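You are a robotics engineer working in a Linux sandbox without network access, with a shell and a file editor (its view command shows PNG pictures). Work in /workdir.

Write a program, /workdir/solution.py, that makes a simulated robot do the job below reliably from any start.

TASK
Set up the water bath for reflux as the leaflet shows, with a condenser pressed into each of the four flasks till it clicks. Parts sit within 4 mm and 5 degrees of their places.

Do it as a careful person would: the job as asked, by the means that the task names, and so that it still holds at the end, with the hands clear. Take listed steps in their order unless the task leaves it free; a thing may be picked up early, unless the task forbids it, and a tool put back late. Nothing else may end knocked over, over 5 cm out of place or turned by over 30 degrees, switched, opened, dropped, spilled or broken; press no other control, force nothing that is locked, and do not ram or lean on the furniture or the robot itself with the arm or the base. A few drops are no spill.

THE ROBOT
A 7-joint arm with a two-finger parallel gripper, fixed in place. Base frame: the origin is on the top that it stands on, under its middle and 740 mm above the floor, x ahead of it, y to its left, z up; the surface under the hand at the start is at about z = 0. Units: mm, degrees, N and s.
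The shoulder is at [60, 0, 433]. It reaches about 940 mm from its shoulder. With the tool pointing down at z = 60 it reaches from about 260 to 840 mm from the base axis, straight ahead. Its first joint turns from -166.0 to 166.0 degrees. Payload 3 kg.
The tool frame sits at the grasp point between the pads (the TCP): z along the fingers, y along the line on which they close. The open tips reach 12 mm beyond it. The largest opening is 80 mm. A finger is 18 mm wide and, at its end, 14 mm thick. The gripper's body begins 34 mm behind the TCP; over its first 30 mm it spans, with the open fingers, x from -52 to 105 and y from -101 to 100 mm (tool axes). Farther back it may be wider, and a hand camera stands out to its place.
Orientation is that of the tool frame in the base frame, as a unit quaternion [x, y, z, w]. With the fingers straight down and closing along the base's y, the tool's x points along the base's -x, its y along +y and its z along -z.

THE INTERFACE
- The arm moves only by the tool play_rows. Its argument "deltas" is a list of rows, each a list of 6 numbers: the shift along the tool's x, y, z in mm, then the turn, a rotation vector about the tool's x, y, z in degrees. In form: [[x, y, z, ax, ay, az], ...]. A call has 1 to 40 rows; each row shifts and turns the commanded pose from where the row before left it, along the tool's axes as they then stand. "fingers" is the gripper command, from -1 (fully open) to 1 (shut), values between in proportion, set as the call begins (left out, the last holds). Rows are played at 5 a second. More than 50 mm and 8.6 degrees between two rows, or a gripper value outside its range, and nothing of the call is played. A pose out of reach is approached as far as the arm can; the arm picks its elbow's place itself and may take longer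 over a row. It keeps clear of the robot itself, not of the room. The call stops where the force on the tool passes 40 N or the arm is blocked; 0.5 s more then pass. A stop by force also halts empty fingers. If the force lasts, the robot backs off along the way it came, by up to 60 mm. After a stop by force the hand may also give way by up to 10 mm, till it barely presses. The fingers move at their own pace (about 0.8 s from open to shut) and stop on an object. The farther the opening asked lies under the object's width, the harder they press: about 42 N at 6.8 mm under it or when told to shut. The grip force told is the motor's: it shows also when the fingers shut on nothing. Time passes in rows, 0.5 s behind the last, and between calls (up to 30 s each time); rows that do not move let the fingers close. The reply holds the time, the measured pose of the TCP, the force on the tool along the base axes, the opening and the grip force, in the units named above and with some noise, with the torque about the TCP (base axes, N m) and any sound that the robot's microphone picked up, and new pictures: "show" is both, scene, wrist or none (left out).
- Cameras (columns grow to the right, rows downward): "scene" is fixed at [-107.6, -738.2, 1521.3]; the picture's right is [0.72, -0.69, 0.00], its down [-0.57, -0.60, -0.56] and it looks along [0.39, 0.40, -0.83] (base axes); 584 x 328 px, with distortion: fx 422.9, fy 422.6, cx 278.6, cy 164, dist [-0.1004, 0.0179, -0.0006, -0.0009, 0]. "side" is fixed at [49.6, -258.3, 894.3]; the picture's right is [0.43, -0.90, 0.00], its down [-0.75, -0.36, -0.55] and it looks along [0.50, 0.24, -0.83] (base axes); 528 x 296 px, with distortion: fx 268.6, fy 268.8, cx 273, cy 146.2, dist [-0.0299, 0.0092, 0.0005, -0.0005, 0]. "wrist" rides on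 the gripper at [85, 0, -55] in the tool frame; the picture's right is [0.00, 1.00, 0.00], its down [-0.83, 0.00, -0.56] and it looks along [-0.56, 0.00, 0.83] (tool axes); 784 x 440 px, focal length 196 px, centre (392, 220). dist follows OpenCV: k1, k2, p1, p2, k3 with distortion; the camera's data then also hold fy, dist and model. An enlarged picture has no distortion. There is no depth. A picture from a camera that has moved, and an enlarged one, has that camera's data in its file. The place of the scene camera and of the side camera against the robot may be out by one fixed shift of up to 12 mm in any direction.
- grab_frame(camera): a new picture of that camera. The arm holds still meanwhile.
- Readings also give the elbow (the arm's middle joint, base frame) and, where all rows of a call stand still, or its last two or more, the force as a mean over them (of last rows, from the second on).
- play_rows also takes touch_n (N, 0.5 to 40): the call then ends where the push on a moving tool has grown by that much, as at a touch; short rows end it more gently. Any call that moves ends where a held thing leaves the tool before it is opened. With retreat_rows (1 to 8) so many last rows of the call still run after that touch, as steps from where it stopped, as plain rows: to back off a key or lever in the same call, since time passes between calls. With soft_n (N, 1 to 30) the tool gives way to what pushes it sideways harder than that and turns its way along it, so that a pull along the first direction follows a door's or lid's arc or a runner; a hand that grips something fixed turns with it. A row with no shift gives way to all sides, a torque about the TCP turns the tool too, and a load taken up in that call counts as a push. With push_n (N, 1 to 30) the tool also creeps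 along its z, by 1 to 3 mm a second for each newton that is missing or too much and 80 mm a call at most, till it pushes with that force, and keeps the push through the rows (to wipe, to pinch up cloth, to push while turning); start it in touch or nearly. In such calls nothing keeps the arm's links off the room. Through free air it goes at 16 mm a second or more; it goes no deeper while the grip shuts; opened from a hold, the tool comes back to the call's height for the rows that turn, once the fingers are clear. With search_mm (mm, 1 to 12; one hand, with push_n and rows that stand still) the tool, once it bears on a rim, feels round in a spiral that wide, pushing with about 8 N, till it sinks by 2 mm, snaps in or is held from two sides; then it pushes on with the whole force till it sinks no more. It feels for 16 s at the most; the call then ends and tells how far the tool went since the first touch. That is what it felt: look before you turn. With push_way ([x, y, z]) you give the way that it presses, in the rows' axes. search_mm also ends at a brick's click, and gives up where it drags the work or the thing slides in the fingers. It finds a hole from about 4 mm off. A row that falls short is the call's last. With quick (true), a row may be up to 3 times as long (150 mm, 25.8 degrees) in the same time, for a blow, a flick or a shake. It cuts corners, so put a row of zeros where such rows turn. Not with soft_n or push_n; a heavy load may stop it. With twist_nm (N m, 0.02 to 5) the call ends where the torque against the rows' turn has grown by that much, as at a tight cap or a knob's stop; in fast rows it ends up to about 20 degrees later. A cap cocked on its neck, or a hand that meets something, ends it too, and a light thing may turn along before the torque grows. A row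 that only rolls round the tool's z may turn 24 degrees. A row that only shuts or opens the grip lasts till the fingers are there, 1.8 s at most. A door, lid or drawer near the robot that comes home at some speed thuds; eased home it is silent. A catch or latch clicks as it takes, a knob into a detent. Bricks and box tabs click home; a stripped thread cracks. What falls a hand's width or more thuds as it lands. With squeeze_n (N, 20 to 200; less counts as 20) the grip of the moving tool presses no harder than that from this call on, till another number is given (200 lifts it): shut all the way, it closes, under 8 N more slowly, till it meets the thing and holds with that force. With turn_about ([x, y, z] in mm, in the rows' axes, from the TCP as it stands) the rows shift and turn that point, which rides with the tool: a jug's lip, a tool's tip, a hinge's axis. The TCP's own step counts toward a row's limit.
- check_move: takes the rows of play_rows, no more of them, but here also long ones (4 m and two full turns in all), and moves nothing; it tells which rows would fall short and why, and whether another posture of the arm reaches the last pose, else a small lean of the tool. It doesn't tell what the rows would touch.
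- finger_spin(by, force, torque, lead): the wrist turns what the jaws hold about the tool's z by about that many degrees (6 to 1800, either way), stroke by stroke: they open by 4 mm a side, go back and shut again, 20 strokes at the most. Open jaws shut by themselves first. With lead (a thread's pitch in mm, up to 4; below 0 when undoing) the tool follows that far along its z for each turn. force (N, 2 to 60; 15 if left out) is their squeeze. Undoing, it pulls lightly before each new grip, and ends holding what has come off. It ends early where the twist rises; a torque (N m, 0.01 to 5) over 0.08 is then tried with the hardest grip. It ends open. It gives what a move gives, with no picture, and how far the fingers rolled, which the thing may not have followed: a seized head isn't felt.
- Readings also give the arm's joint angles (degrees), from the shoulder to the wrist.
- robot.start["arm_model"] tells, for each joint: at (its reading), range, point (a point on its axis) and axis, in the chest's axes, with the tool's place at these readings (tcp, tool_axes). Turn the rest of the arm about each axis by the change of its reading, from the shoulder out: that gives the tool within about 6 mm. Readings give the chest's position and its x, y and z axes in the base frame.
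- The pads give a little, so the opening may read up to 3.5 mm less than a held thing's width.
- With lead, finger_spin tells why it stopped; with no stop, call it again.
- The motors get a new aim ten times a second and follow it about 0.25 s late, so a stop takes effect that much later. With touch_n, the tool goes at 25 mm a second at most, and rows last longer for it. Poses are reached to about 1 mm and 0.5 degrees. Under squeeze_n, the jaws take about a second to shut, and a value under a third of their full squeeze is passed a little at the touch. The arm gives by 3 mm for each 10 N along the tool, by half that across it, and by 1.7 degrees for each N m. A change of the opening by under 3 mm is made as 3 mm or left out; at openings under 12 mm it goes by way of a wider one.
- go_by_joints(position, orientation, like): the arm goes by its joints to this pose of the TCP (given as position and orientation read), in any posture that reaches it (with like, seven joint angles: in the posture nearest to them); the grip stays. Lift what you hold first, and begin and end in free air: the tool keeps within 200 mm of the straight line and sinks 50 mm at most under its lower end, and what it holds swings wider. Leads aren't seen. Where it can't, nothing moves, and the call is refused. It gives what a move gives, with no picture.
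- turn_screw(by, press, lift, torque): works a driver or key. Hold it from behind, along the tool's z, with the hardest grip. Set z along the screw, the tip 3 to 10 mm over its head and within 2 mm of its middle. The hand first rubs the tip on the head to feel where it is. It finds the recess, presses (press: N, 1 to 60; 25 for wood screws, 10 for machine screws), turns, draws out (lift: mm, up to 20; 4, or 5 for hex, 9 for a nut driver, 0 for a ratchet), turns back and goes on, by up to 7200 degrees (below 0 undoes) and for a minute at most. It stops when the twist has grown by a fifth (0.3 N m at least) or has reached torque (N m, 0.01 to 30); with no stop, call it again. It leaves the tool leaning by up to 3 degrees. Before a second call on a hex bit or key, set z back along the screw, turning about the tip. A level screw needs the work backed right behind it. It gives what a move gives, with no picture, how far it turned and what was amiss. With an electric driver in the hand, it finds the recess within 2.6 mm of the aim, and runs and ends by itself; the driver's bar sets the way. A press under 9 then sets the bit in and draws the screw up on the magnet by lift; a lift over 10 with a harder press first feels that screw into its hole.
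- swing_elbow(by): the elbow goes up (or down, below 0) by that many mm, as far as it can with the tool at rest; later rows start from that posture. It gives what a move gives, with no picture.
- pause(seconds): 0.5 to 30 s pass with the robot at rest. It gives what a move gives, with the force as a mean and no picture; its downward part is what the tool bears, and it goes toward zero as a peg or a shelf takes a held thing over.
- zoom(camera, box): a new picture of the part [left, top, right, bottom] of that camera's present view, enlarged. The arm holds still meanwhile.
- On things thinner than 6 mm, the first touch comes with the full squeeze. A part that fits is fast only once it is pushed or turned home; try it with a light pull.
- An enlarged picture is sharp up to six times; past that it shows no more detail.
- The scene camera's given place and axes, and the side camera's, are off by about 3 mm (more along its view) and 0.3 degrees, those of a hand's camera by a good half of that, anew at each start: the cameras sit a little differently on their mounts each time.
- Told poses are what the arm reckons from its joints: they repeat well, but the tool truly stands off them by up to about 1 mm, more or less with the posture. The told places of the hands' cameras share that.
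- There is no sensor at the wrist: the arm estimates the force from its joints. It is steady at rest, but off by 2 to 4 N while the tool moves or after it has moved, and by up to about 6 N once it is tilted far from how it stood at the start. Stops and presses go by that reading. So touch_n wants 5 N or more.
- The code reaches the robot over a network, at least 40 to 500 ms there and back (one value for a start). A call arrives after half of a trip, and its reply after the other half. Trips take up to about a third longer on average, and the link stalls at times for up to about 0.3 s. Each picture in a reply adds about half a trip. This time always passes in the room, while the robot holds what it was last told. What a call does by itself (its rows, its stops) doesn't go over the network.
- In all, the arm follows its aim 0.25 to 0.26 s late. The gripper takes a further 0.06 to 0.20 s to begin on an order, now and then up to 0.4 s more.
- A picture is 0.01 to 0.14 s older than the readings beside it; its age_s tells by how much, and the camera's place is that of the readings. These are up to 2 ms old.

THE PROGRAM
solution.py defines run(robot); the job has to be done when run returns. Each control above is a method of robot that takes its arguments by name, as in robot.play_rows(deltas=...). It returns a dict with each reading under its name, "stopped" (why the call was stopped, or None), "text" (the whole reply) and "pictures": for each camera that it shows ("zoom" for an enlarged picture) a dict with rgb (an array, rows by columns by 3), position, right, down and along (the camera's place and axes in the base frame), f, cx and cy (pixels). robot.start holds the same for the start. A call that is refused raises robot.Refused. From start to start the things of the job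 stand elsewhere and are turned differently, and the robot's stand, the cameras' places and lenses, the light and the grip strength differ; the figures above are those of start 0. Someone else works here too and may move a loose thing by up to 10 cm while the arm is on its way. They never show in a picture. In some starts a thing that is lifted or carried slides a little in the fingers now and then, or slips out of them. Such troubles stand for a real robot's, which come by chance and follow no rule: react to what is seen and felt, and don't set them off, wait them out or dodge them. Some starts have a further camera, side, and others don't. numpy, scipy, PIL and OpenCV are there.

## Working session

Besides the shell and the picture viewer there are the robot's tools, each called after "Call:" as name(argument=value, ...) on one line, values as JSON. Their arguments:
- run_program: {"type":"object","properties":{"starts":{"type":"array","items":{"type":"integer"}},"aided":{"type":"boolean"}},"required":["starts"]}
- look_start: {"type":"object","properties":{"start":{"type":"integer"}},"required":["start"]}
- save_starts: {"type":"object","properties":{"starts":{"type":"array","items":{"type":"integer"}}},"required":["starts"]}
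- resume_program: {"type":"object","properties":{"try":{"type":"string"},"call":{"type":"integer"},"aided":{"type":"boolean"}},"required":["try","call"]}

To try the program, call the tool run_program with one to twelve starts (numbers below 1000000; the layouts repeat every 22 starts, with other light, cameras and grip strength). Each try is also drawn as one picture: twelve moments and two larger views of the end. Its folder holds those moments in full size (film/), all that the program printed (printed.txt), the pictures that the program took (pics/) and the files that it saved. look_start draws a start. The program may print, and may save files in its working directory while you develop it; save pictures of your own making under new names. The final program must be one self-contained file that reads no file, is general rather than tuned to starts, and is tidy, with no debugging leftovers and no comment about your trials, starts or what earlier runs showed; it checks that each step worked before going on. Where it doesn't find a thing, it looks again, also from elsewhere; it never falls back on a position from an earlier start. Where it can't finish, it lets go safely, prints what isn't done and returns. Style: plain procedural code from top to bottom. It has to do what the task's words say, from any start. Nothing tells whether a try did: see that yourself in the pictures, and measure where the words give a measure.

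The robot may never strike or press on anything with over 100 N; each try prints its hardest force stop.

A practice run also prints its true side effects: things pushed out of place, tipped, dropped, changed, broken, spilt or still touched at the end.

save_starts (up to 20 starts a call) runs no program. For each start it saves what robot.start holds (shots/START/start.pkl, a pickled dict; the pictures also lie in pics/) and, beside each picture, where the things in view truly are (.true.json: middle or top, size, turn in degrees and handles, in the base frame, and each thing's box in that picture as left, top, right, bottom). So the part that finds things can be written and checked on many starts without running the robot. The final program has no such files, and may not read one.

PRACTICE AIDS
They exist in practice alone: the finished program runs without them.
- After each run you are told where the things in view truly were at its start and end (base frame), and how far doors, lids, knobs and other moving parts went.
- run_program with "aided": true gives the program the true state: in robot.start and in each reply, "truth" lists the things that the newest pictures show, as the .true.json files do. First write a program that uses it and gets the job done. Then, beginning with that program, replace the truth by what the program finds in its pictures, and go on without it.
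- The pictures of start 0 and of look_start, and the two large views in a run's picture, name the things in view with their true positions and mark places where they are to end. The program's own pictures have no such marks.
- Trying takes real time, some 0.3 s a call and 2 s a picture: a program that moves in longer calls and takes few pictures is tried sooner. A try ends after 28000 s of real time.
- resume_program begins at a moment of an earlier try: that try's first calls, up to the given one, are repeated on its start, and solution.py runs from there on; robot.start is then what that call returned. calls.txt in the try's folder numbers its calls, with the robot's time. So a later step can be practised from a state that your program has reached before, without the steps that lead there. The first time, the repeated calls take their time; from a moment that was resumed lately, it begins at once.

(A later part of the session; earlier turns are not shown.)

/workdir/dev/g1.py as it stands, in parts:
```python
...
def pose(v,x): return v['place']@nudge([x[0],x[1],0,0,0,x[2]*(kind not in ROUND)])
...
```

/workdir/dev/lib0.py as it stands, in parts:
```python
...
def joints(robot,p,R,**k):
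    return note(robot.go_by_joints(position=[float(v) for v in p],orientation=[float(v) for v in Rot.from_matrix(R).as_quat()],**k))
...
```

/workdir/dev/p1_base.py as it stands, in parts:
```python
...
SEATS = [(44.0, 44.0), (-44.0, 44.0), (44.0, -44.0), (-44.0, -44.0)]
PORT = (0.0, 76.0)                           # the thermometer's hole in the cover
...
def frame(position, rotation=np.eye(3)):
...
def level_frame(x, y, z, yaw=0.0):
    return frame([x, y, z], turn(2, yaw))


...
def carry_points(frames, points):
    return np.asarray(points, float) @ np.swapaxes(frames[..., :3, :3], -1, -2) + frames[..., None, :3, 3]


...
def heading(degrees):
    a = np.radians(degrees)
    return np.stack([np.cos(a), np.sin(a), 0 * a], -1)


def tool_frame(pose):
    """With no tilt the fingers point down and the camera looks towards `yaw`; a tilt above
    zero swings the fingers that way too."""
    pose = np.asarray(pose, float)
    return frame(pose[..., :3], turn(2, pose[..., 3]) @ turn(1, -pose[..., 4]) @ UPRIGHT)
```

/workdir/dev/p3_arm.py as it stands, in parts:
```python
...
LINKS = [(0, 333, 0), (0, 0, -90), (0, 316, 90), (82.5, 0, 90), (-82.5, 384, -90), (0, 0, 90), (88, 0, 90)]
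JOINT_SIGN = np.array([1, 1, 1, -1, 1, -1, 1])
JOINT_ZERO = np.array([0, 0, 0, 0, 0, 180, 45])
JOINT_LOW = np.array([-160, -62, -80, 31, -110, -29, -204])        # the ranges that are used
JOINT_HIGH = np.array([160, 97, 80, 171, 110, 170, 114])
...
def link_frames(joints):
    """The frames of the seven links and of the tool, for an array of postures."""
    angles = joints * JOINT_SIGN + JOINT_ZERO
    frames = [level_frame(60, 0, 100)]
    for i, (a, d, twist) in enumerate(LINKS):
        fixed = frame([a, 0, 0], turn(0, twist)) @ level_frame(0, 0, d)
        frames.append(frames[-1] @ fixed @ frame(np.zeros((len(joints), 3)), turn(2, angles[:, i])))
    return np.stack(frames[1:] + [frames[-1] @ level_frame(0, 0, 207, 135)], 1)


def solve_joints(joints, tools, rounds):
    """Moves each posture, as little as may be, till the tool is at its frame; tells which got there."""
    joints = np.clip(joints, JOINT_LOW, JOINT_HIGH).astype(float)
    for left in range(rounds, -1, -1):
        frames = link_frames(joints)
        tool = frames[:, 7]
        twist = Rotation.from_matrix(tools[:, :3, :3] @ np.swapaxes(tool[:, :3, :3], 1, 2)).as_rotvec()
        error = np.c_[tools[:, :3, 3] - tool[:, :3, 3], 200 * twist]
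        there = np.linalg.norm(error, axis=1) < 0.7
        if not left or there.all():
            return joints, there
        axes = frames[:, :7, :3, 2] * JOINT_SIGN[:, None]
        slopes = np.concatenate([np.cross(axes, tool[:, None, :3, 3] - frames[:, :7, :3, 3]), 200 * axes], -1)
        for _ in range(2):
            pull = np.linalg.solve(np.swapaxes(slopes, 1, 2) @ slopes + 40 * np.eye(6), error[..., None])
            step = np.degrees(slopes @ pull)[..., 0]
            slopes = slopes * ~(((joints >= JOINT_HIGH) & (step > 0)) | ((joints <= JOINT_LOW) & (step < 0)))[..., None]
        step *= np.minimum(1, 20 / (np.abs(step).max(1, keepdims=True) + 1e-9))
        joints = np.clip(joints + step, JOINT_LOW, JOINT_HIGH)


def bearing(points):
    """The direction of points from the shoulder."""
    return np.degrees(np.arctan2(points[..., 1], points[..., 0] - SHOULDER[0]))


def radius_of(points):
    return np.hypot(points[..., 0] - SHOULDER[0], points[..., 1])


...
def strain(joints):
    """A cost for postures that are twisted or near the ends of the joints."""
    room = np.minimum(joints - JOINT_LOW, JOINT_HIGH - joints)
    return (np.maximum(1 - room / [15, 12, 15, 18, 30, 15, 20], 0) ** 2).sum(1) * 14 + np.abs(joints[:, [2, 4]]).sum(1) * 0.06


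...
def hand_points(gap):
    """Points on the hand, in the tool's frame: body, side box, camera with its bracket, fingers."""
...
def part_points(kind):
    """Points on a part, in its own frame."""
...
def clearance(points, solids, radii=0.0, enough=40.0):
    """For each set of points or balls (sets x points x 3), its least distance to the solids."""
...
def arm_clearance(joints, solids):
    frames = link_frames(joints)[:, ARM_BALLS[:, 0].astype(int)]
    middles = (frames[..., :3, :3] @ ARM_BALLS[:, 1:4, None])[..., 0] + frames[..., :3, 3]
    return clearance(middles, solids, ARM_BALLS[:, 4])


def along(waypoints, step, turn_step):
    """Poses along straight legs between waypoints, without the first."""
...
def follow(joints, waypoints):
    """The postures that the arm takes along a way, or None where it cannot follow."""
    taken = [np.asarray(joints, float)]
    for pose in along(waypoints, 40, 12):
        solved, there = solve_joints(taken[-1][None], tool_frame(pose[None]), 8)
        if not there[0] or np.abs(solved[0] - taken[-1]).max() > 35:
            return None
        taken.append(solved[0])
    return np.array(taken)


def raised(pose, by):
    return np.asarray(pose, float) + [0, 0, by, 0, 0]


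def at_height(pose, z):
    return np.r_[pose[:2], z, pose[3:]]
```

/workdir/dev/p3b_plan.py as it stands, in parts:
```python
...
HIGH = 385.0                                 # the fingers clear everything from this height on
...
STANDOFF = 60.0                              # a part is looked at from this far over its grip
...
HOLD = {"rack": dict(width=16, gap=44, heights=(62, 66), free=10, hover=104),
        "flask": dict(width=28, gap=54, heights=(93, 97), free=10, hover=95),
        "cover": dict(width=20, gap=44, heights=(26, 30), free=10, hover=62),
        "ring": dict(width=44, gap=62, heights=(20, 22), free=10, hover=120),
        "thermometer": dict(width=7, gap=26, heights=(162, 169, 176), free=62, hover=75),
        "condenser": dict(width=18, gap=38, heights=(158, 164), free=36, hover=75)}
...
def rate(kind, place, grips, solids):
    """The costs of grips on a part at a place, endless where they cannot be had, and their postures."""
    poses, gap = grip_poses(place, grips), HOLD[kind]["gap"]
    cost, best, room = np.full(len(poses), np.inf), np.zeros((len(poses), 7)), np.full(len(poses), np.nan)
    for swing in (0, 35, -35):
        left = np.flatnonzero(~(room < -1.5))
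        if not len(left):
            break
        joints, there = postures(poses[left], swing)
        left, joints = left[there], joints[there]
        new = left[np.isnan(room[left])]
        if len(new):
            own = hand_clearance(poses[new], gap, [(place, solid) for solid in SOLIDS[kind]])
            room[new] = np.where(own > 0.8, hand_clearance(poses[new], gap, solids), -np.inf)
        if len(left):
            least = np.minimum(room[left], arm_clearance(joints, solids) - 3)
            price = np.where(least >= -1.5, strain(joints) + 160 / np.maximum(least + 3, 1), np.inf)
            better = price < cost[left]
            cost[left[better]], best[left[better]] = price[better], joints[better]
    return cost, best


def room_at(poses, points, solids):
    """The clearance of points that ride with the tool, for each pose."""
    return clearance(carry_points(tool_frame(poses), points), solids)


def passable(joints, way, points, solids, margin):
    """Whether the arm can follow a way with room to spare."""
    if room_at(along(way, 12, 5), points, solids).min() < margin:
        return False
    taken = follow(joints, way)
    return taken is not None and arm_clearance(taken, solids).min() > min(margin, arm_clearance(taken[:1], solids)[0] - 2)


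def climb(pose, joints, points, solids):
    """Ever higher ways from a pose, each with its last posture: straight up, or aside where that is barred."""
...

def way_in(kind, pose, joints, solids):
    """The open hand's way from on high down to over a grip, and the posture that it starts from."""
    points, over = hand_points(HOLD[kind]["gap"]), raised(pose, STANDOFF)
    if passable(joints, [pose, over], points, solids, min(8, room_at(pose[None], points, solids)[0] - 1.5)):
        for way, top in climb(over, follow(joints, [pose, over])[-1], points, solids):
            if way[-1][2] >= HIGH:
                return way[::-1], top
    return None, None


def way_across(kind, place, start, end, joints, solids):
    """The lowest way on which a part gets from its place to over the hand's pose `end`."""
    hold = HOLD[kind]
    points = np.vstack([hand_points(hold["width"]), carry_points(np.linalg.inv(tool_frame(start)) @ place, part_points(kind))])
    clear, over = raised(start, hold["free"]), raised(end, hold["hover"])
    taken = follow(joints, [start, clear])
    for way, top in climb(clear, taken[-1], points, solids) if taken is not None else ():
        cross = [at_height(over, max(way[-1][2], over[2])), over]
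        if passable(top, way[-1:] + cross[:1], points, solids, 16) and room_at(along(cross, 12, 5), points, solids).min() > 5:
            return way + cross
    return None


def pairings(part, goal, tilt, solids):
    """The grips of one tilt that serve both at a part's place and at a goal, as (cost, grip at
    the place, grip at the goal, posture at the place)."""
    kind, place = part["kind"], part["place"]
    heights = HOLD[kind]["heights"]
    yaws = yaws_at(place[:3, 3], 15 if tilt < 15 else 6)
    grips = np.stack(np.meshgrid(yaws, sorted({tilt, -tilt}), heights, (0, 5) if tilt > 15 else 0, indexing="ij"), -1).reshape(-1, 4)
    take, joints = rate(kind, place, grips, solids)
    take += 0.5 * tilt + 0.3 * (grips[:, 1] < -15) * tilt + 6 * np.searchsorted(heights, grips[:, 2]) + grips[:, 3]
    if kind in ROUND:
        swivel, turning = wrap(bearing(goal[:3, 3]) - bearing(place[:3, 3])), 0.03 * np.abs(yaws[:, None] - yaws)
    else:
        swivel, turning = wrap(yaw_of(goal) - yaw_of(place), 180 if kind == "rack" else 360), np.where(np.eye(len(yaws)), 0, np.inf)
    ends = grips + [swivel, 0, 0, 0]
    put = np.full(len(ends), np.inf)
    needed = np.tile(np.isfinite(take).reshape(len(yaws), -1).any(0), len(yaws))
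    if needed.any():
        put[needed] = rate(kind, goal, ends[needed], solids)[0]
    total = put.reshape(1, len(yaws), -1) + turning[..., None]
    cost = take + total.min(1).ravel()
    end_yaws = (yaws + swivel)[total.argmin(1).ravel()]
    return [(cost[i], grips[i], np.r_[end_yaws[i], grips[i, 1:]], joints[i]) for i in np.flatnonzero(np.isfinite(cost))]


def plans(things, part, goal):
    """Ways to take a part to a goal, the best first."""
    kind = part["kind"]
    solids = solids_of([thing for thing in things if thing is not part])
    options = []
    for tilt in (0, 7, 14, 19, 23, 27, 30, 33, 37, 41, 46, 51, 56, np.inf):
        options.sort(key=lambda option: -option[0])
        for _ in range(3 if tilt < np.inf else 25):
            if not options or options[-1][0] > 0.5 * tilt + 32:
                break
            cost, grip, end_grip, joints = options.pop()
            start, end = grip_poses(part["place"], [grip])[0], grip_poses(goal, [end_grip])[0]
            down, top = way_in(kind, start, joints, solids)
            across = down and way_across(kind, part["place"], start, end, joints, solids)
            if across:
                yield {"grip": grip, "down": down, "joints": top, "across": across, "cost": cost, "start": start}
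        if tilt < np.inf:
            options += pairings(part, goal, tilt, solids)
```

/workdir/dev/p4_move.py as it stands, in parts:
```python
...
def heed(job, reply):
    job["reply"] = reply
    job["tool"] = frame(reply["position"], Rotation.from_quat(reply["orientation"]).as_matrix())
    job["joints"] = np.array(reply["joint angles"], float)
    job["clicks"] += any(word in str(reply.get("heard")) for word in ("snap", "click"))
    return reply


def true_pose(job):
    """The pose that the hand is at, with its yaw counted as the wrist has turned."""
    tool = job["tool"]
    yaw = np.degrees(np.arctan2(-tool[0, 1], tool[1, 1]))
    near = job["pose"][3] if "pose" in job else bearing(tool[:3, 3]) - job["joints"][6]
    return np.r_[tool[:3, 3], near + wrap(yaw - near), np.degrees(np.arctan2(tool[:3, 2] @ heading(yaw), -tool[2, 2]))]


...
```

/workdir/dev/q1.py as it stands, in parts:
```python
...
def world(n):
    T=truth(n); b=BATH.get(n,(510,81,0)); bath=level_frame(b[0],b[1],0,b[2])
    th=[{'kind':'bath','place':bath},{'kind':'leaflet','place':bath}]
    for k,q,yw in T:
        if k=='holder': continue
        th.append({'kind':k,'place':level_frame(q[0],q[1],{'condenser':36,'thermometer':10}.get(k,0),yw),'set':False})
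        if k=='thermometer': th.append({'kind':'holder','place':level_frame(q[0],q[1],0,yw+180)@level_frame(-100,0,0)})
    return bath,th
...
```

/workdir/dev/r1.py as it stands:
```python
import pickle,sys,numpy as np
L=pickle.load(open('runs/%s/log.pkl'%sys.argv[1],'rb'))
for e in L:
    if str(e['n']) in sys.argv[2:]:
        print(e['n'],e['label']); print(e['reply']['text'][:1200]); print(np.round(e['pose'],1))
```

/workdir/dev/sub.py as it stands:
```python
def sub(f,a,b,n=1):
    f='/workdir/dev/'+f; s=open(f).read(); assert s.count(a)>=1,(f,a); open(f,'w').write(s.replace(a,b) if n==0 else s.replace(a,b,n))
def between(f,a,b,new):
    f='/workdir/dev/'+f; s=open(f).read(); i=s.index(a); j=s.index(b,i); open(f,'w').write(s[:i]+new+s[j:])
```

```bash
cd /workdir; awk '$1>=100 && $1<=200 || /stop:/' runs/016_start50/log.txt | grep -v -E " (stock|plan|entry) " | cut -c1-200 | head -50; echo; grep -n -B6 -A4 "stop:" runs/016_start51/log.txt | cut -c1-220; grep -c TROUBLE runs/016*/log.txt
```

```text
105  190s hover flask true[918, 123, 55] tilt0 err[1.3, 2.0, 0.0] lean 0.0 moved[3.5, 0.5, 0.0] score=0.9 shown=1.0
108  196s grip flask true[918, 123, 55] tilt0 err[1.0, 2.6, 0.1] lean 0.0 gap 28.4 F[-1.0, 2.0, 3.0] lag[-1.1, 0.5, 0.6]
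111  203s hand flask true[466, 125, 182] tilt0 err[-1.5, 0.8, -2.8] lean 0.0 moved[-0.2, -0.6, -0.1] score=0.76 shown=0.77
112  203s sight rack true[508, 80, 62] tilt0 err[-3.2, -0.4, -0.0] yawerr -0.4 lean 0.0 moved[-2.6, -0.2, -0.0] score=0.87 shown=0.4
117  211s down flask true[463, 125, 85] tilt0 err[-1.1, -0.2, -1.8] lean 0.0 togoal[-1.0, 0.6, -1.8] gap 28.4 F[1.0, -0.0, 3.0] lag[0.0, 0.0, 0.0] text=TOUCH sway=0.0
120  214s after flask true[463, 125, 85] tilt0 err[-2.5, -1.7, -0.0] lean 0.0 moved[-1.3, -1.6, 0.0] togoal[-4.2, -1.4, 0.0] score=0.87 shown=1.0
120  214s TROUBLE text=it does not sit in its place
125  225s hover flask true[463, 125, 85] tilt0 err[-1.4, -1.0, -0.0] lean 0.0 moved[1.1, 0.7, 0.0] score=0.83 shown=1.0
128  231s grip flask true[463, 125, 85] tilt0 err[-1.2, -1.2, 0.1] lean 0.1 gap 28.6 F[-1.0, -1.0, 4.0] lag[0.2, 0.2, -0.3]
131  234s hand flask true[466, 126, 181] tilt0 err[-1.0, -0.6, -0.3] lean 0.2 moved[-0.3, 0.1, 0.2] score=0.85 shown=0.76
132  234s sight rack true[508, 80, 62] tilt0 err[-1.6, -0.6, -0.0] yawerr -0.4 lean 0.0 moved[-0.9, -0.4, -0.0] score=0.93 shown=0.67
137  242s down flask true[464, 126, 85] tilt0 err[-0.4, -1.9, 0.1] lean 0.3 togoal[-0.4, 0.1, 0.1] gap 28.6 F[2.0, -0.0, 2.0] lag[0.0, 0.0, 0.0] text=TOUCH sway=0.0
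140  245s after flask true[464, 126, 85] tilt0 err[-0.5, -0.8, -0.0] lean 0.0 moved[0.1, 0.9, 0.0] togoal[-1.2, 0.5, 0.0] score=0.81 shown=1.0
148  260s hover flask true[937, -11, 55] tilt0 err[2.0, 0.3, 0.0] lean 0.0 moved[4.0, -0.9, 0.0] score=0.88 shown=1.0
151  266s grip flask true[937, -11, 55] tilt0 err[2.1, 0.4, 0.2] lean 0.2 gap 28.4 F[-0.0, 3.0, 3.0] lag[0.1, 0.0, -0.2]
154  273s hand flask true[464, 35, 183] tilt0 err[0.3, 2.0, -3.0] lean 0.2 moved[0.3, 0.6, 0.1] score=0.75 shown=0.78
155  273s sight rack true[508, 80, 62] tilt0 err[-2.9, -0.4, -0.0] yawerr -0.4 lean 0.0 moved[-2.3, -0.1, 0.0] score=0.85 shown=0.26
160  280s down flask true[462, 35, 85] tilt0 err[0.4, 1.1, -1.9] lean 0.2 togoal[-0.1, -0.0, -1.9] gap 28.4 F[0.0, 3.0, 3.0] lag[0.0, 0.0, 0.0] text=TOUCH sway=0.0
163  284s after flask true[462, 35, 85] tilt0 err[-2.7, -2.0, -0.0] lean 0.0 moved[-3.1, -3.3, 0.0] togoal[-4.8, -3.7, 0.0] score=0.84 shown=0.87
163  284s TROUBLE text=it does not sit in its place
168  295s hover flask true[462, 35, 85] tilt0 err[-0.9, -1.7, -0.0] lean 0.0 moved[1.8, 0.4, 0.0] score=0.74 shown=0.97
171  300s grip flask true[462, 35, 85] tilt0 err[-0.6, -1.5, -0.0] lean 0.0 gap 27.9 F[2.0, 0.0, 3.0] lag[0.2, 0.4, 0.3]
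174  304s hand flask true[464, 38, 181] tilt0 err[-1.3, -1.3, -0.3] lean 0.3 moved[-0.6, -0.6, 0.2] score=0.84 shown=0.76
175  304s sight rack true[508, 80, 62] tilt0 err[-1.7, -1.1, -0.0] yawerr -0.5 lean 0.0 moved[-1.1, -0.8, 0.0] score=0.92 shown=0.44
180  311s down flask true[464, 38, 85] tilt0 err[-0.7, -1.8, -0.0] lean 0.2 togoal[0.4, 0.1, -0.0] gap 27.9 F[-1.0, -0.0, 4.0] lag[0.0, 0.0, 0.0] text=TOUCH sway=0.0
183  314s after flask true[464, 38, 85] tilt0 err[-1.2, -1.5, -0.0] lean 0.0 moved[-0.6, 0.4, 0.0] togoal[-1.4, -0.2, 0.0] score=0.74 shown=1.0
191  331s hover cover true[270, -43, 18] tilt0 err[-2.8, -1.1, 0.0] yawerr -0.9 lean 0.0 moved[-1.3, -3.5, 0.0] score=0.93 shown=0.92
194  337s grip cover true[270, -43, 18] tilt0 err[-2.6, -0.2, -0.0] yawerr -0.9 lean 0.3 gap 20.0 F[0.0, -1.0, 3.0] lag[0.4, 0.3, -0.1]
197  343s hand cover true[511, 80, 179] tilt0 err[-2.6, -0.6, 1.2] yawerr -0.4 lean 0.1 moved[-0.2, -1.4, 0.5] score=0.86 shown=0.74

62-180  349s hand ring true[555, 124, 235] tilt1 err[0.5, -0.2, -0.1] lean 0.4 moved[0.6, -0.1, 0.1] score=0.87 shown=0.74
63-181  349s sight cover true[510, 80, 117] tilt0 err[0.8, -0.1, -0.0] yawerr 0.1 lean 0.0 moved[0.1, 0.3, 0.0] score=0.91 shown=0.79
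64-182  349s sight flask true[556, 124, 85] tilt0 err[0.8, -0.2, 0.0] lean 0.0 moved[0.1, 0.5, 0.0] score=0.94 shown=0.76
65-183  354s entry ring lean 0.4 togoal[-0.5, -0.4, 45.9] gap 43.2 F[-1.0, -1.0, 1.0] lag[-0.5, 0.3, -0.9]
66-185  357s entry ring lean 0.4 togoal[2.3, -0.5, 30.8] gap 43.2 F[-0.0, 1.0, -1.0] lag[-0.4, 0.0, -0.7]
67-188  361s down ring true[554, 125, 115] tilt1 err[0.6, -0.5, 0.1] lean 0.4 togoal[-0.1, 0.6, 0.1] gap 43.2 F[-2.0, -2.0, 1.0] lag[0.0, 0.0, 0.0] text=TOUCH sway=0.0
68:   stop: 189 play_rows stopped in row 1: the force on the tool passed its limit at 40 N (the readings are from after the stop); the commanded pose is now the measured one
69-191  364s after ring true[554, 125, 115] tilt0 err[0.4, -0.1, -0.0] lean 0.0 moved[-0.2, 0.4, 0.0] togoal[0.0, 1.2, 0.0] score=0.83 shown=0.79
70-195  370s stock ho1 ra0 co0 fl0 ri3
71-195  370s plan grip=[144.0, 0.0, 20.0, 0.0] cost=28.27 want=[-6.0, 14.0, -0.0, 104.0, 0.0, 62.0, -150.0]
72-199  377s hover ring true[680, -60, 12] tilt0 err[0.7, -0.4, -0.5] lean 0.0 moved[0.4, 0.7, 0.0] score=0.88 shown=1.0
runs/016_start33/log.txt:1
runs/016_start45/log.txt:0
runs/016_start46/log.txt:2
runs/016_start47/log.txt:7
runs/016_start48/log.txt:9
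runs/016_start49/log.txt:1
runs/016_start50/log.txt:2
runs/016_start51/log.txt:0
runs/016_start52/log.txt:1
runs/016_start53/log.txt:0
runs/016_start54/log.txt:1
runs/016_start58/log.txt:1
```

```bash
cd /workdir; sed -n 56,62p runs/016_start51/log.txt | cut -c1-200; python3 dev/r1.py 016_start51 188 191; grep -h "plan" runs/016_start51/log.txt | cut -c1-120
```

```text
163  319s down cover true[510, 80, 117] tilt0 err[0.6, -0.4, -0.0] yawerr 0.1 lean 0.3 togoal[0.1, -0.1, -0.0] gap 19.6 F[-0.0, -1.0, -2.0] lag[0.0, 0.0, 0.0] text=TOUCH sway=1.5
166  323s after cover true[510, 80, 117] tilt0 err[0.7, -0.5, -0.0] yawerr 0.2 lean 0.0 moved[0.2, -0.0, 0.0] togoal[0.2, -0.1, 0.0] score=0.99 shown=0.86
170  329s stock ho1 ra0 co0 fl0 ri4
170  329s plan grip=[107.0, 0.0, 20.0, 0.0] cost=28.27 want=[-13.0, -4.0, 0.0, 128.0, 0.0, 56.0, -120.0]
174  338s hover ring true[559, -115, 12] tilt0 err[-0.0, 0.3, -0.5] lean 0.0 moved[0.6, 0.4, 0.0] score=0.97 shown=1.0
177  344s grip ring true[559, -115, 12] tilt0 err[0.2, 0.4, -0.3] lean 0.0 gap 43.2 F[-1.0, -1.0, 1.0] lag[0.2, 0.7, -0.6]
180  349s hand ring true[555, 124, 235] tilt1 err[0.5, -0.2, -0.1] lean 0.4 moved[0.6, -0.1, 0.1] score=0.87 shown=0.74
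188 down
time: 360.6
position: [553.5, 125.1, 126.4]
orientation: [0.921, -0.39, -0.002, -0.001]
contact_force: [-1.5, -2.1, 0.8]
moment: [0.35, -0.27, 0.29]
finger_gap: 43.2
gripper_force: 39.5
joint angles: [5.5, 28.6, 7.2, 133.2, -10.2, 18.8, -112.6]
elbow: [281.1, 32.0, 671.0]
joints allow a turn about the tool's z of: [280.0, -130.0]
chest position: [0.1, 0.2, 433.0]
chest axes: [[1.0, 0.0, 0.0], [0.0, 1.0, 0.0], [0.0, 0.0, 1.0]]
stopped in row 5: the force on the tool changed by as much as was asked; the commanded pose now lies on the row's line, as far along as the tool got
[5.535e+02 1.251e+02 1.264e+02 1.341e+02 3.000e-01]
191 after
time: 363.8
position: [553.5, 125.4, 186.7]
orientation: [0.921, -0.39, -0.002, 0.0]
contact_force: [-1.4, -1.1, -0.5]
moment: [0.23, -0.1, 0.24]
finger_gap: 45.1
gripper_force: 0.1
joint angles: [2.9, 19.5, 10.4, 135.2, -7.5, 26.1, -114.6]
elbow: [241.1, 24.0, 704.1]
joints allow a turn about the tool's z of: [280.0, -130.0]
chest position: [0.1, 0.2, 433.0]
chest axes: [[1.0, 0.0, 0.0], [0.0, 1.0, 0.0], [0.0, 0.0, 1.0]]
stops so far: 1, the hardest at 40 N
[5.533e+02 1.251e+02 1.868e+02 1.341e+02 2.000e-01]
 31   60s plan grip=[197.0, 7.0, 62.0, 0.0] cost=24.71 want=[-5.0, -42.0, 45.0, 149.0, 32.0, 74.0, -178.0]
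 55  116s plan grip=[33.0, 0.0, 93.0, 0.0] cost=14.91 want=[3.0, 14.0, 0.0, 105.0, 0.0, 61.0, -30.0]
 78  156s plan grip=[121.0, 0.0, 93.0, 0.0] cost=11.61 want=[1.0, 36.0, -0.0, 71.0, 0.0, 73.0, -120.0]
101  197s plan grip=[7.0, 14.0, 93.0, 0.0] cost=24.23 want=[-10.0, 54.0, 3.0, 45.0, 2.0, 68.0, -16.0]
124  237s plan grip=[10.0, 27.0, 93.0, 0.0] cost=38.43 want=[-2.0, 51.0, 4.0, 55.0, 2.0, 47.0, -11.0]
147  281s plan grip=[-1.0, -14.0, 26.0, 0.0] cost=34.12 want=[-34.0, -42.0, 19.0, 159.0, 8.0, 75.0, -23.0]
170  329s plan grip=[107.0, 0.0, 20.0, 0.0] cost=28.27 want=[-13.0, -4.0, 0.0, 128.0, 0.0, 56.0, -120.0]
195  370s plan grip=[144.0, 0.0, 20.0, 0.0] cost=28.27 want=[-6.0, 14.0, -0.0, 104.0, 0.0, 62.0, -150.0]
221  411s plan grip=[92.0, 0.0, 20.0, 0.0] cost=28.27 want=[-13.0, -23.0, 0.0, 147.0, 0.0, 56.0, -105.0]
246  453s plan grip=[128.0, 0.0, 20.0, 0.0] cost=28.27 want=[-7.0, 35.0, 0.0, 71.0, -0.0, 73.0, -135.0]
272  497s plan grip=[27.0, 14.0, 162.0, 0.0] cost=28.24 want=[10.0, 51.0, 3.0, 50.0, 2.0, 66.0, -16.0]
295  537s plan grip=[179.0, 0.0, 158.0, 0.0] cost=9.28 want=[14.0, 18.0, 0.0, 100.0, -0.0, 62.0, -165.0]
327  585s plan grip=[28.0, 0.0, 158.0, 0.0] cost=10.49 want=[13.0, 27.0, 0.0, 86.0, 0.0, 67.0, -15.0]
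359  631s plan grip=[-2.0, 0.0, 158.0, 0.0] cost=9.29 want=[13.0, 38.0, 0.0, 68.0, 0.0, 74.0, 15.0]
391  680s plan grip=[58.0, 0.0, 158.0, 0.0] cost=8.56 want=[13.0, 48.0, -0.0, 51.0, 0.0, 81.0, -45.0]
```

```bash
cd /workdir; cat > dev/x1.py <<'E'


def run(robot):
    job = {"robot": robot, "things": [], "clicks": 0}
    heed(job, robot.start)
    job["pose"], job["aim"] = true_pose(job), job["tool"]
    robot.zoom(camera="wrist", box=[200, 200, 584, 420])
    r = robot.pause(seconds=1); print(r["text"])
    r = robot.play_rows(deltas=[[0] * 6], fingers=1 - 62 / 40); print(r["text"])
    robot.zoom(camera="wrist", box=[200, 200, 584, 420])
    r = robot.play_rows(deltas=[[0] * 6] * 3, fingers=1 - 62 / 40); print(r["text"])
    robot.zoom(camera="wrist", box=[200, 200, 584, 420])
    r = robot.play_rows(deltas=[[0] * 6] * 3, fingers=1 - 72 / 40); print(r["text"])
    robot.zoom(camera="wrist", box=[200, 200, 584, 420])
E
cat dev/p1_base.py dev/p2_vision.py dev/p3_arm.py dev/p3b_plan.py dev/p4_move.py dev/x1.py > solution.py; sed -n 184,192p runs/016_start51/calls.txt
```

```text
184 354.9 s play_rows
185 356.7 s play_rows
186 358.6 s play_rows
187 360.6 s play_rows
188 360.9 s zoom
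189 362.0 s play_rows
190 363.8 s play_rows
191 364.1 s zoom
192 367.2 s play_rows
```

Call:
resume_program(try="016_start51", call=188, aided=true)

```text
start 51: the program ran to its end; ended at 369 s after 8 calls; force stops 1, the hardest at 40 N; side effects: none; picture: runs/018_start51/film.png
truly, at the start (base frame, mm): flask rack middle [239.0, 192.0, 36.0], turned 7.0 degrees; bath cover middle [264.0, -59.0, 18.0], turned 2.0 degrees; reflux flask middle [677.0, 38.0, 55.0], turned 165.0 degrees; cover ring middle [454.0, -94.0, 12.0], turned 172.0 degrees; reflux flask middle [792.0, 16.0, 55.0], turned -179.0 degrees; cover ring middle [559.0, -115.0, 12.0], turned -178.0 degrees; reflux flask middle [922.0, 15.0, 55.0], turned 176.0 degrees; cover ring middle [680.0, -60.0, 12.0], turned 173.0 degrees; reflux flask middle [883.0, -109.0, 55.0], turned 157.0 degrees; cover ring middle [785.0, -83.0, 12.0], turned 179.0 degrees; bath thermometer middle [885.0, 181.0, 101.0], turned -172.0 degrees; air condenser middle [682.0, 153.0, 124.0], turned -172.0 degrees; air condenser middle [732.0, 159.0, 124.0], turned -172.0 degrees; air condenser middle [781.0, 166.0, 124.0], turned -172.0 degrees; air condenser middle [831.0, 173.0, 124.0], turned -172.0 degrees; leaflet middle [588.0, 379.0, 133.0], turned 3.0 degrees
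truly, at the end (base frame, mm): flask rack middle [511.0, 80.0, 62.0], turned 0.0 degrees; bath cover middle [510.0, 80.0, 117.0], turned 0.0 degrees; reflux flask middle [556.0, 124.0, 85.0], turned -169.0 degrees; cover ring middle [454.0, -94.0, 12.0], turned 172.0 degrees; reflux flask middle [554.0, 37.0, 85.0], turned -176.0 degrees; cover ring middle [554.0, 125.0, 115.0], turned -151.0 degrees; reflux flask middle [467.0, 35.0, 85.0], turned -138.0 degrees; cover ring middle [680.0, -60.0, 12.0], turned 173.0 degrees; reflux flask middle [469.0, 124.0, 85.0], turned -163.0 degrees; cover ring middle [785.0, -83.0, 12.0], turned 179.0 degrees; bath thermometer middle [885.0, 181.0, 101.0], turned -172.0 degrees; air condenser middle [682.0, 153.0, 124.0], turned -172.0 degrees; air condenser middle [732.0, 159.0, 124.0], turned -172.0 degrees; air condenser middle [781.0, 166.0, 124.0], turned -172.0 degrees; air condenser middle [831.0, 173.0, 124.0], turned -172.0 degrees; leaflet middle [588.0, 379.0, 133.0], turned 3.0 degrees
time: 363.1
position: [553.6, 125.2, 126.3]
orientation: [0.921, -0.39, -0.002, -0.001]
contact_force: [-1.5, -2.2, 0.7]
mean force: [-1.51, -2.26, 0.6]
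moment: [0.35, -0.26, 0.31]
finger_gap: 43.2
gripper_force: 39.1
joint angles: [5.5, 28.6, 7.2, 133.2, -10.2, 18.8, -112.6]
elbow: [281.2, 31.9, 670.9]
chest position: [0.1, 0.2, 433.0]
chest axes: [[1.0, 0.0, 0.0], [0.0, 1.0, 0.0], [0.0, 0.0, 1.0]]
time: 364.1
position: [553.4, 125.2, 126.7]
orientation: [0.921, -0.39, -0.002, 0.0]
contact_force: [-2.8, 0.2, 0.1]
mean force: [-1.9, -2.12, 2.65]
moment: [0.17, -0.38, 0.41]
finger_gap: 62.1
gripper_force: 0.2
joint angles: [5.5, 28.6, 7.2, 133.2, -10.2, 18.9, -112.6]
elbow: [281.2, 31.9, 670.9]
joints allow a turn about the tool's z of: [280.0, -130.0]
chest position: [0.1, 0.2, 433.0]
chest axes: [[1.0, 0.0, 0.0], [0.0, 1.0, 0.0], [0.0, 0.0, 1.0]]
stops so far: 1, the hardest at 40 N
stopped in row 1: the force on the tool passed its limit at 40 N (the readings are from after the stop); the commanded pose is now the measured one
time: 366.1
position: [553.3, 125.2, 126.8]
orientation: [0.921, -0.39, -0.003, 0.0]
contact_force: [-2.8, -0.3, -0.2]
mean force: [-2.85, -0.23, -0.37]
moment: [0.22, -0.36, 0.41]
finger_gap: 62.1
gripper_force: 0.1
joint angles: [5.4, 28.5, 7.3, 133.2, -10.2, 18.9, -112.6]
elbow: [281.0, 32.0, 671.9]
joints allow a turn about the tool's z of: [280.0, -130.0]
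chest position: [0.1, 0.2, 433.0]
chest axes: [[1.0, 0.0, 0.0], [0.0, 1.0, 0.0], [0.0, 0.0, 1.0]]
stops so far: 1, the hardest at 40 N
time: 368.1
position: [553.3, 125.2, 126.8]
orientation: [0.921, -0.39, -0.003, 0.0]
contact_force: [-3.1, -0.3, -0.5]
mean force: [-2.85, -0.24, -0.41]
moment: [0.23, -0.39, 0.42]
finger_gap: 72.2
gripper_force: 0.1
joint angles: [5.4, 28.5, 7.3, 133.2, -10.2, 18.9, -112.6]
elbow: [281.0, 32.0, 671.9]
joints allow a turn about the tool's z of: [280.0, -130.0]
chest position: [0.1, 0.2, 433.0]
chest axes: [[1.0, 0.0, 0.0], [0.0, 1.0, 0.0], [0.0, 0.0, 1.0]]
stops so far: 1, the hardest at 40 N
```

```bash
cd /workdir; grep -E "TROUBLE|plan|hover|refused|check" runs/014_start23/log.txt | cut -c1-200 | head -40; grep -h -B1 "not where it was" runs/01[456]*/log.txt | grep hover | cut -c1-160
```

```text
 34   59s plan grip=[241.0, 0.0, 62.0, 0.0] cost=14.11 want=[91.0, -40.0, 0.0, 162.0, 0.0, 57.0, -150.0]
 38   66s hover rack true[56, 318, 36] tilt0 err[-0.0, 0.9, -0.0] yawerr -0.1 lean 0.0 moved[-0.8, 0.5, -0.0] score=0.38 shown=0.99
 61   92s TROUBLE text=it does not go into its place
 67  100s plan grip=[90.0, 0.0, 62.0, 0.0] cost=10.3 want=[60.0, -8.0, 0.0, 134.0, 0.0, 54.0, -30.0]
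 71  107s hover rack true[305, 418, 142] tilt0 err[0.6, 0.5, -0.4] yawerr -0.7 lean 0.1 moved[0.3, 0.6, -0.0] score=0.43 shown=1.0
 94  132s TROUBLE text=it does not go into its place
100  139s plan grip=[-1.0, 0.0, 62.0, 0.0] cost=10.31 want=[59.0, -8.0, -0.0, 134.0, 0.0, 54.0, 60.0]
104  146s hover rack true[306, 417, 142] tilt0 err[0.5, -1.3, -0.6] yawerr 0.3 lean 0.3 moved[-0.0, -1.0, -0.0] score=0.42 shown=0.99
122  172s plan grip=[50.0, 0.0, 93.0, 0.0] cost=15.96 want=[50.0, 13.0, 0.0, 106.0, 0.0, 60.0, 0.0]
126  178s hover flask true[456, 473, 55] tilt0 err[0.1, -1.8, 0.0] lean 0.0 moved[0.2, -1.2, 0.0] score=0.79 shown=0.69
144  204s plan grip=[82.0, 0.0, 93.0, 0.0] cost=12.22 want=[52.0, 39.0, -0.0, 67.0, 0.0, 74.0, -30.0]
148  209s hover flask true[515, 586, 55] tilt0 err[1.4, -1.2, 0.0] lean 0.0 moved[0.1, -1.3, 0.0] score=0.69 shown=1.0
166  236s plan grip=[53.0, 23.0, 93.0, 5.0] cost=44.71 want=[49.0, 53.0, 1.0, 50.0, 1.0, 54.0, -4.0]
170  242s hover flask true[709, 672, 55] tilt0 err[-85.7, -5.9, 0.0] lean 0.0 moved[8.0, 5.3, 0.0] score=0.08 shown=0.82
170  242s TROUBLE text=it is not where it was
176  250s plan grip=[217.0, -30.0, 93.0, 5.0] cost=41.79 want=[41.0, 50.0, -2.0, 58.0, -1.0, 42.0, -176.0]
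180  260s hover flask true[724, 564, 55] tilt0 err[2.1, 0.6, 0.0] lean 0.0 moved[1.6, 1.0, 0.0] score=0.91 shown=1.0
198  290s TROUBLE text=it is out of reach
203  297s TROUBLE text=it is out of reach
208  305s TROUBLE text=it is out of reach
213  312s TROUBLE text=it is out of reach
170  242s hover flask true[709, 672, 55] tilt0 err[-85.7, -5.9, 0.0] lean 0.0 moved[8.0, 5.3, 0.0] score=0.08 shown=0.82
 44   86s hover rack true[237, 202, 36] tilt0 err[63.5, -10.9, 0.0] yawerr -0.3 lean 0.0 moved[3.1, -1.1, 0.0] score=0.08 shown=1.0
293  428s hover condenser true[372, 598, 124] tilt0 err[4.0, -5.8, 0.0] lean 0.0 moved[0.0, 0.0, 0.0] score=0.0 shown=0.0
303  439s hover condenser true[372, 598, 124] tilt0 err[4.0, -5.8, 0.0] lean 0.0 moved[0.0, 0.0, 0.0] score=0.0 shown=0.0
313  451s hover condenser true[372, 598, 124] tilt0 err[4.0, -5.8, 0.0] lean 0.0 moved[0.0, 0.0, 0.0] score=0.0 shown=0.0
323  462s hover condenser true[372, 598, 124] tilt0 err[4.0, -5.8, 0.0] lean 0.0 moved[0.0, 0.0, 0.0] score=0.0 shown=0.0
 59  105s hover flask true[681, 59, 55] tilt0 err[28.6, -61.8, 0.0] lean 0.0 moved[3.0, -9.6, 0.0] score=0.23 shown=1.0
167  321s hover cover true[322, -770, 18] tilt0 err[-51.1, -28.1, -0.0] yawerr 1.1 lean 0.0 moved[-3.2, -1.3, -0.0] score=0.04 shown=0.92
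108  174s hover flask true[599, 596, 55] tilt0 err[30.3, 51.3, 0.0] lean 0.0 moved[0.7, -1.4, 0.0] score=0.17 shown=1.0
310  472s hover thermometer true[251, 471, 148] tilt0 err[4.0, 3.5, 5.2] lean 2.3 moved[4.0, 6.3, -0.3] score=0.83 shown=1.0
315  476s hover thermometer true[251, 471, 148] tilt0 err[3.9, 3.5, 5.2] lean 2.3 moved[3.9, 6.3, -0.3] score=0.82 shown=1.0
320  481s hover thermometer true[251, 471, 148] tilt0 err[4.0, 3.5, 5.2] lean 2.3 moved[4.0, 6.3, -0.3] score=0.83 shown=1.0
325  485s hover thermometer true[251, 471, 148] tilt0 err[4.0, 3.4, 5.2] lean 2.3 moved[4.0, 6.2, -0.3] score=0.83 shown=1.0
330  489s hover thermometer true[251, 471, 148] tilt0 err[3.7, 3.7, 5.2] lean 2.3 moved[3.7, 6.5, -0.3] score=0.83 shown=1.0
108  200s hover flask true[182, -335, 55] tilt0 err[-31.3, 68.2, 0.0] lean 0.0 moved[-8.9, 3.2, 0.0] score=0.09 shown=0.95
203  380s hover ring true[609, -89, 12] tilt0 err[57.0, -33.4, -0.5] lean 0.0 moved[3.4, -5.4, 0.0] score=0.07 shown=0.92
 91  203s hover flask true[706, 121, 55] tilt0 err[78.5, -12.3, 0.0] lean 0.0 moved[4.3, 1.8, 0.0] score=0.15 shown=1.0
 62  137s hover flask true[680, 73, 55] tilt0 err[15.4, -73.0, 0.0] lean 0.0 moved[3.9, -7.8, 0.0] score=0.07 shown=1.0
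 91  175s hover flask true[725, -87, 55] tilt0 err[58.6, -15.8, 0.0] lean 0.0 moved[6.1, -5.1, 0.0] score=0.14 shown=0.96
```

```bash
cd /workdir; cat dev/sub.py
python3 - <<'E'
exec(open('/workdir/dev/sub.py').read())
sub('p3_arm.py','''    """Moves each posture, as little as may be, till the tool is at its frame; tells which got there."""''',
'''    """Moves each posture, as little as may be, till the tool is at its frame. Tells which got
    there with a steady wrist: one that is both straight and twisted may flip over.""" '''.rstrip())
sub('p3_arm.py','''            return joints, there
''','''            return joints, there & ((np.abs(joints[:, 5]) > 15) | (np.abs(joints[:, 4]) < 25))
''')
sub('p3_arm.py','along(waypoints, 40, 12):','along(waypoints, 25, 10):')
sub('p3b_plan.py','''            price = np.where(least >= -1.5, strain(joints) + 160 / np.maximum(least + 3, 1), np.inf)
''','''            price = np.where(least >= -1.5, strain(joints) + cramp[left] + 160 / np.maximum(least + 3, 1), np.inf)
''')
sub('p3b_plan.py','''    for swing in (0, 35, -35):
''','''    cramp = 0.4 * np.maximum(350 - radius_of(tool_frame(poses)[:, :3] @ [0, 0, -FLANGE, 1]), 0)
    for swing in (0, 35, -35):
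''')
sub('p3_arm.py','level_frame(0, 0, 207, 135)','level_frame(0, 0, FLANGE, 135)')
sub('p3_arm.py','''JOINT_SIGN =''','''FLANGE = 207.0                               # from the last joint to the tool's origin
JOINT_SIGN =''')
between('p3b_plan.py','def way_in(','def pairings(','''def way_in(kind, pose, joints, solids):
    """The open hand's way from on high down to over a grip, the posture that it starts from,
    and the one that it reaches the grip with."""
    points, over = hand_points(HOLD[kind]["gap"]), raised(pose, STANDOFF)
    margin = min(8, room_at(pose[None], points, solids)[0] - 1.5, arm_clearance(joints[None], solids)[0] - 4)
    if passable(joints, [pose, over], points, solids, margin):
        for way, top in climb(over, follow(joints, [pose, over])[-1], points, solids):
            if way[-1][2] >= HIGH:
                taken = follow(top, way[::-1] + [pose])
                if taken is not None and arm_clearance(taken, solids).min() > margin:
                    return way[::-1], top, taken[-1]
                break
    return None, None, None


def ease(part, solids):
    """The shift along the bench that gets a part out from under or against what stands beside it."""
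    if part["place"][2, 3] > 1:
        return np.zeros(3)
    shifts = np.vstack([np.zeros(3)] + [far * heading(np.arange(0, 360, 22.5)) for far in (5, 10, 15)])
    room = clearance(carry_points(part["place"], part_points(part["kind"])) + shifts[:, None], solids[1:], enough=7.0)
    return shifts[np.argmax(room - 0.3 * np.linalg.norm(shifts, axis=1))]


def way_across(part, start, end, joints, solids):
    """The lowest way on which a part gets from its place to over the hand's pose `end`."""
    kind = part["kind"]
    held = carry_points(np.linalg.inv(tool_frame(start)) @ part["place"], part_points(kind))
    points = np.vstack([hand_points(HOLD[kind]["width"]), held])
    eased = raised(start, 1.5) + np.r_[ease(part, solids), 0, 0]
    clear, over = raised(eased, HOLD[kind]["free"]), raised(end, HOLD[kind]["hover"])
    taken = follow(joints, [start, eased, clear])
    for way, top in climb(clear, taken[-1], points, solids) if taken is not None else ():
        cross = [at_height(over, max(way[-1][2], over[2])), over]
        if passable(top, way[-1:] + cross[:1], points, solids, 16) and room_at(along(cross, 12, 5), points, solids).min() > 5:
            return [raised(start, 1.5), eased] + way + cross
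    return None


''')
sub('p3b_plan.py','''            down, top = way_in(kind, start, joints, solids)
            across = down and way_across(kind, part["place"], start, end, joints, solids)
''','''            down, top, joints = way_in(kind, start, joints, solids)
            across = down and way_across(part, start, end, joints, solids)
''')
E
grep -n "def pairings" -B3 dev/p3b_plan.py | head; cat > dev/q4.py <<'E'
exec(open('/workdir/dev/q1.py').read())
def free_follow(j,way):
    lo,hi=JOINT_LOW.copy(),JOINT_HIGH.copy()
    JOINT_LOW[:] = [-166,-100,-166,4,-166,-35,-211]; JOINT_HIGH[:]=[166,100,166,176,166,181,121]
    J=[j]
    for q in along(way,12,4):
        J.append(solve_joints(J[-1][None],tool_frame(q[None]),8)[0][0])
    JOINT_LOW[:]=lo; JOINT_HIGH[:]=hi
    return np.array(J)
for n in map(int,sys.argv[1:]):
    bath,th=world(n); out=f'{n}:'
    seats=sorted(SEATS,key=lambda s:-radius_of((bath@level_frame(*s,0))[:3,3]))
    for kind,goals in (('rack',[(0,0,26)]),('flask',[(*s,30) for s in seats]),('cover',[(0,0,99)]),('ring',[(*s,103.5) for s in seats]),('thermometer',[(*PORT,57)]),('condenser',[(*s,114) for s in seats])):
        for g in goals:
            c=[t for t in th if t['kind']==kind and not t['set']]
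            if not c: continue
            part=min(c,key=lambda t:abs(radius_of(t['place'][:3,3])-520)); goal=bath@level_frame(*g)
            t=time.time(); p=next(plans(th,part,goal),None); t=time.time()-t
            if p is None: out+=f' {kind[:2]}:NONE({t:.0f}s)'
            else:
                J=free_follow(p['joints'],p['down']+[p['start']]+p['across'])
                e=np.linalg.norm(p['across'][1][:2]-p['start'][:2]); flip=np.abs(J[np.abs(J[:,5])<15,4]).max(initial=0)
                if J[:,3].max()>165 or e>0 or flip>20 or t>5 or radius_of(p['start'])<340:
                    out+=f" {kind[:2]}:r{radius_of(p['start']):.0f} c{p['cost']:.0f} y{p['grip'][0]-bearing(p['start']):.0f} t{p['grip'][1]:.0f} e{e:.0f} J4={J[:,3].max():.0f} fl{flip:.0f} J3={np.abs(J[:,2]).max():.0f}({t:.0f}s);"
            part['place']=goal; part['set']=True
    print(out,flush=True)
E
export OMP_NUM_THREADS=1 OPENBLAS_NUM_THREADS=1; (python3 dev/q4.py 0 1 2 3 4 5 6 7 8 9 10 > v/a.txt 2>&1 &  python3 dev/q4.py 11 12 13 14 15 16 17 18 19 20 21 > v/b.txt 2>&1; wait); cat v/a.txt v/b.txt
```

```text
def sub(f,a,b,n=1):
    f='/workdir/dev/'+f; s=open(f).read(); assert s.count(a)>=1,(f,a); open(f,'w').write(s.replace(a,b) if n==0 else s.replace(a,b,n))
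def between(f,a,b,new):
    f='/workdir/dev/'+f; s=open(f).read(); i=s.index(a); j=s.index(b,i); open(f,'w').write(s[:i]+new+s[j:])
127-    return None
128-
129-
130:def pairings(part, goal, tilt, solids):
0: ra:r273 c35 y0 t-14 e0 J4=170 fl0 J3=12(2s); fl:r842 c34 y9 t19 e0 J4=158 fl60 J3=33(2s); co:r219 c55 y189 t30 e0 J4=168 fl0 J3=9(10s);
1: ra:r318 c27 y150 t0 e0 J4=171 fl0 J3=11(1s); fl:r617 c16 y0 t0 e5 J4=130 fl0 J3=13(1s); fl:r856 c42 y3 t23 e0 J4=155 fl73 J3=33(2s); co:r239 c47 y183 t27 e0 J4=167 fl0 J3=11(7s);
2: ra:r314 c29 y-90 t0 e15 J4=171 fl2 J3=14(1s); co:r212 c68 y15 t-33 e0 J4=168 fl0 J3=10(13s);
3: ra:r268 c38 y0 t-14 e0 J4=170 fl0 J3=13(2s); fl:r827 c26 y15 t14 e0 J4=158 fl34 J3=23(1s); co:r205 c60 y189 t30 e0 J4=171 fl0 J3=7(13s); th:r886 c64 y3 t30 e0 J4=158 fl26 J3=7(4s);
4: ra:r251 c48 y0 t-14 e15 J4=172 fl8 J3=21(6s); fl:r876 c57 y3 t37 e0 J4=159 fl65 J3=93(4s); co:r297 c38 y150 t7 e0 J4=170 fl12 J3=31(2s);
5: ra:r273 c35 y0 t-14 e0 J4=170 fl0 J3=14(2s); co:r180 c72 y189 t33 e0 J4=171 fl0 J3=9(12s);
6: ra:r295 c32 y-15 t-7 e0 J4=171 fl7 J3=8(2s); fl:r865 c48 y21 t33 e0 J4=158 fl24 J3=99(3s); co:r216 c54 y183 t33 e0 J4=167 fl0 J3=11(12s);
7: ra:r263 c40 y0 t-14 e0 J4=171 fl1 J3=16(2s); fl:r829 c24 y15 t14 e0 J4=158 fl33 J3=28(1s); co:r214 c59 y195 t33 e0 J4=167 fl0 J3=12(11s);
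8: ra:r272 c36 y0 t-14 e0 J4=170 fl2 J3=16(2s); fl:r846 c31 y-3 t19 e0 J4=158 fl60 J3=27(2s); co:r223 c60 y3 t-27 e0 J4=170 fl3 J3=5(12s);
9: ra:r275 c34 y0 t-14 e0 J4=169 fl0 J3=12(2s); fl:r848 c39 y3 t19 e0 J4=159 fl61 J3=29(1s); co:r193 c67 y195 t33 e0 J4=171 fl0 J3=12(12s);
10: ra:r306 c33 y-90 t0 e5 J4=171 fl1 J3=15(1s); fl:r862 c48 y3 t30 e0 J4=157 fl25 J3=112(3s); co:r223 c62 y3 t-27 e0 J4=169 fl3 J3=6(12s);
11: fl:r405 c32 y15 t0 e5 J4=156 fl0 J3=3(1s); fl:r287 c38 y30 t-14 e0 J4=168 fl0 J3=31(1s); fl:r222 c46 y177 t30 e0 J4=168 fl0 J3=21(5s); ri:r565 c48 y-105 t7 e0 J4=124 fl0 J3=34(6s); ri:r667 c54 y-99 t19 e0 J4=138 fl0 J3=55(9s); th:r198 c108 y165 t30 e0 J4=171 fl0 J3=62(5s); co:r347 c18 y15 t0 e0 J4=166 fl0 J3=1(0s); co:r297 c36 y0 t-7 e0 J4=170 fl0 J3=8(0s); co:r248 c43 y177 t23 e0 J4=168 fl0 J3=1(1s);
12: ra:r251 c45 y-3 t-23 e0 J4=167 fl0 J3=15(4s); fl:r844 c42 y3 t19 e0 J4=159 fl60 J3=30(2s); co:r196 c66 y195 t33 e0 J4=171 fl0 J3=10(13s); ri:r513 c52 y105 t23 e5 J4=129 fl0 J3=53(8s);
13: fl:r321 c29 y45 t0 e0 J4=171 fl0 J3=25(1s); fl:r305 c30 y0 t-7 e0 J4=169 fl0 J3=5(1s); fl:r201 c51 y183 t37 e0 J4=167 fl0 J3=25(7s); th:r194 c80 y49 t-56 e0 J4=162 fl0 J3=9(6s); co:r327 c31 y150 t0 e0 J4=169 fl0 J3=7(0s); co:r282 c37 y0 t-14 e0 J4=168 fl0 J3=8(0s); co:r237 c44 y177 t27 e0 J4=167 fl0 J3=2(2s);
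14: ra:r244 c49 y-3 t-27 e0 J4=166 fl0 J3=9(8s); fl:r877 c64 y-3 t41 e0 J4=162 fl62 J3=93(5s); co:r229 c54 y183 t33 e0 J4=164 fl0 J3=19(11s); ri:r384 c49 y60 t14 e5 J4=163 fl7 J3=105(7s);
15: ra:r284 c39 y15 t-7 e0 J4=170 fl10 J3=18(2s); fl:r862 c43 y3 t27 e0 J4=158 fl25 J3=51(2s); co:r210 c62 y183 t37 e0 J4=165 fl0 J3=6(12s);
16: ra:r277 c33 y0 t-14 e0 J4=169 fl0 J3=15(2s); fl:r854 c43 y3 t23 e0 J4=159 fl78 J3=36(2s); co:r182 c71 y183 t33 e0 J4=170 fl0 J3=8(13s);
17: fl:r309 c31 y-30 t-7 e0 J4=169 fl16 J3=14(1s); fl:r240 c43 y177 t23 e5 J4=169 fl0 J3=11(3s); fl:r228 c50 y183 t33 e0 J4=167 fl75 J3=116(6s); ri:r331 c35 y180 t7 e0 J4=164 fl0 J3=11(1s); ri:r275 c50 y159 t23 e0 J4=164 fl19 J3=5(6s); th:r318 c37 y-90 t0 e0 J4=171 fl0 J3=21(1s); co:r350 c14 y150 t0 e0 J4=165 fl0 J3=20(0s);
18: ra:r306 c34 y150 t0 e0 J4=170 fl0 J3=10(2s); co:r239 c45 y183 t27 e0 J4=167 fl0 J3=11(7s);
19: ra:r269 c37 y0 t-14 e0 J4=170 fl0 J3=15(2s); co:r209 c66 y189 t30 e0 J4=170 fl0 J3=9(12s);
20: ra:r214 c63 y-3 t-30 e0 J4=169 fl0 J3=5(13s); co:r270 c43 y159 t19 e0 J4=167 fl19 J3=19(3s);
21: ra:r262 c41 y0 t-14 e0 J4=171 fl0 J3=14(2s); fl:r844 c31 y3 t19 e0 J4=158 fl58 J3=33(2s); co:r212 c57 y195 t33 e0 J4=168 fl0 J3=13(11s);
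```

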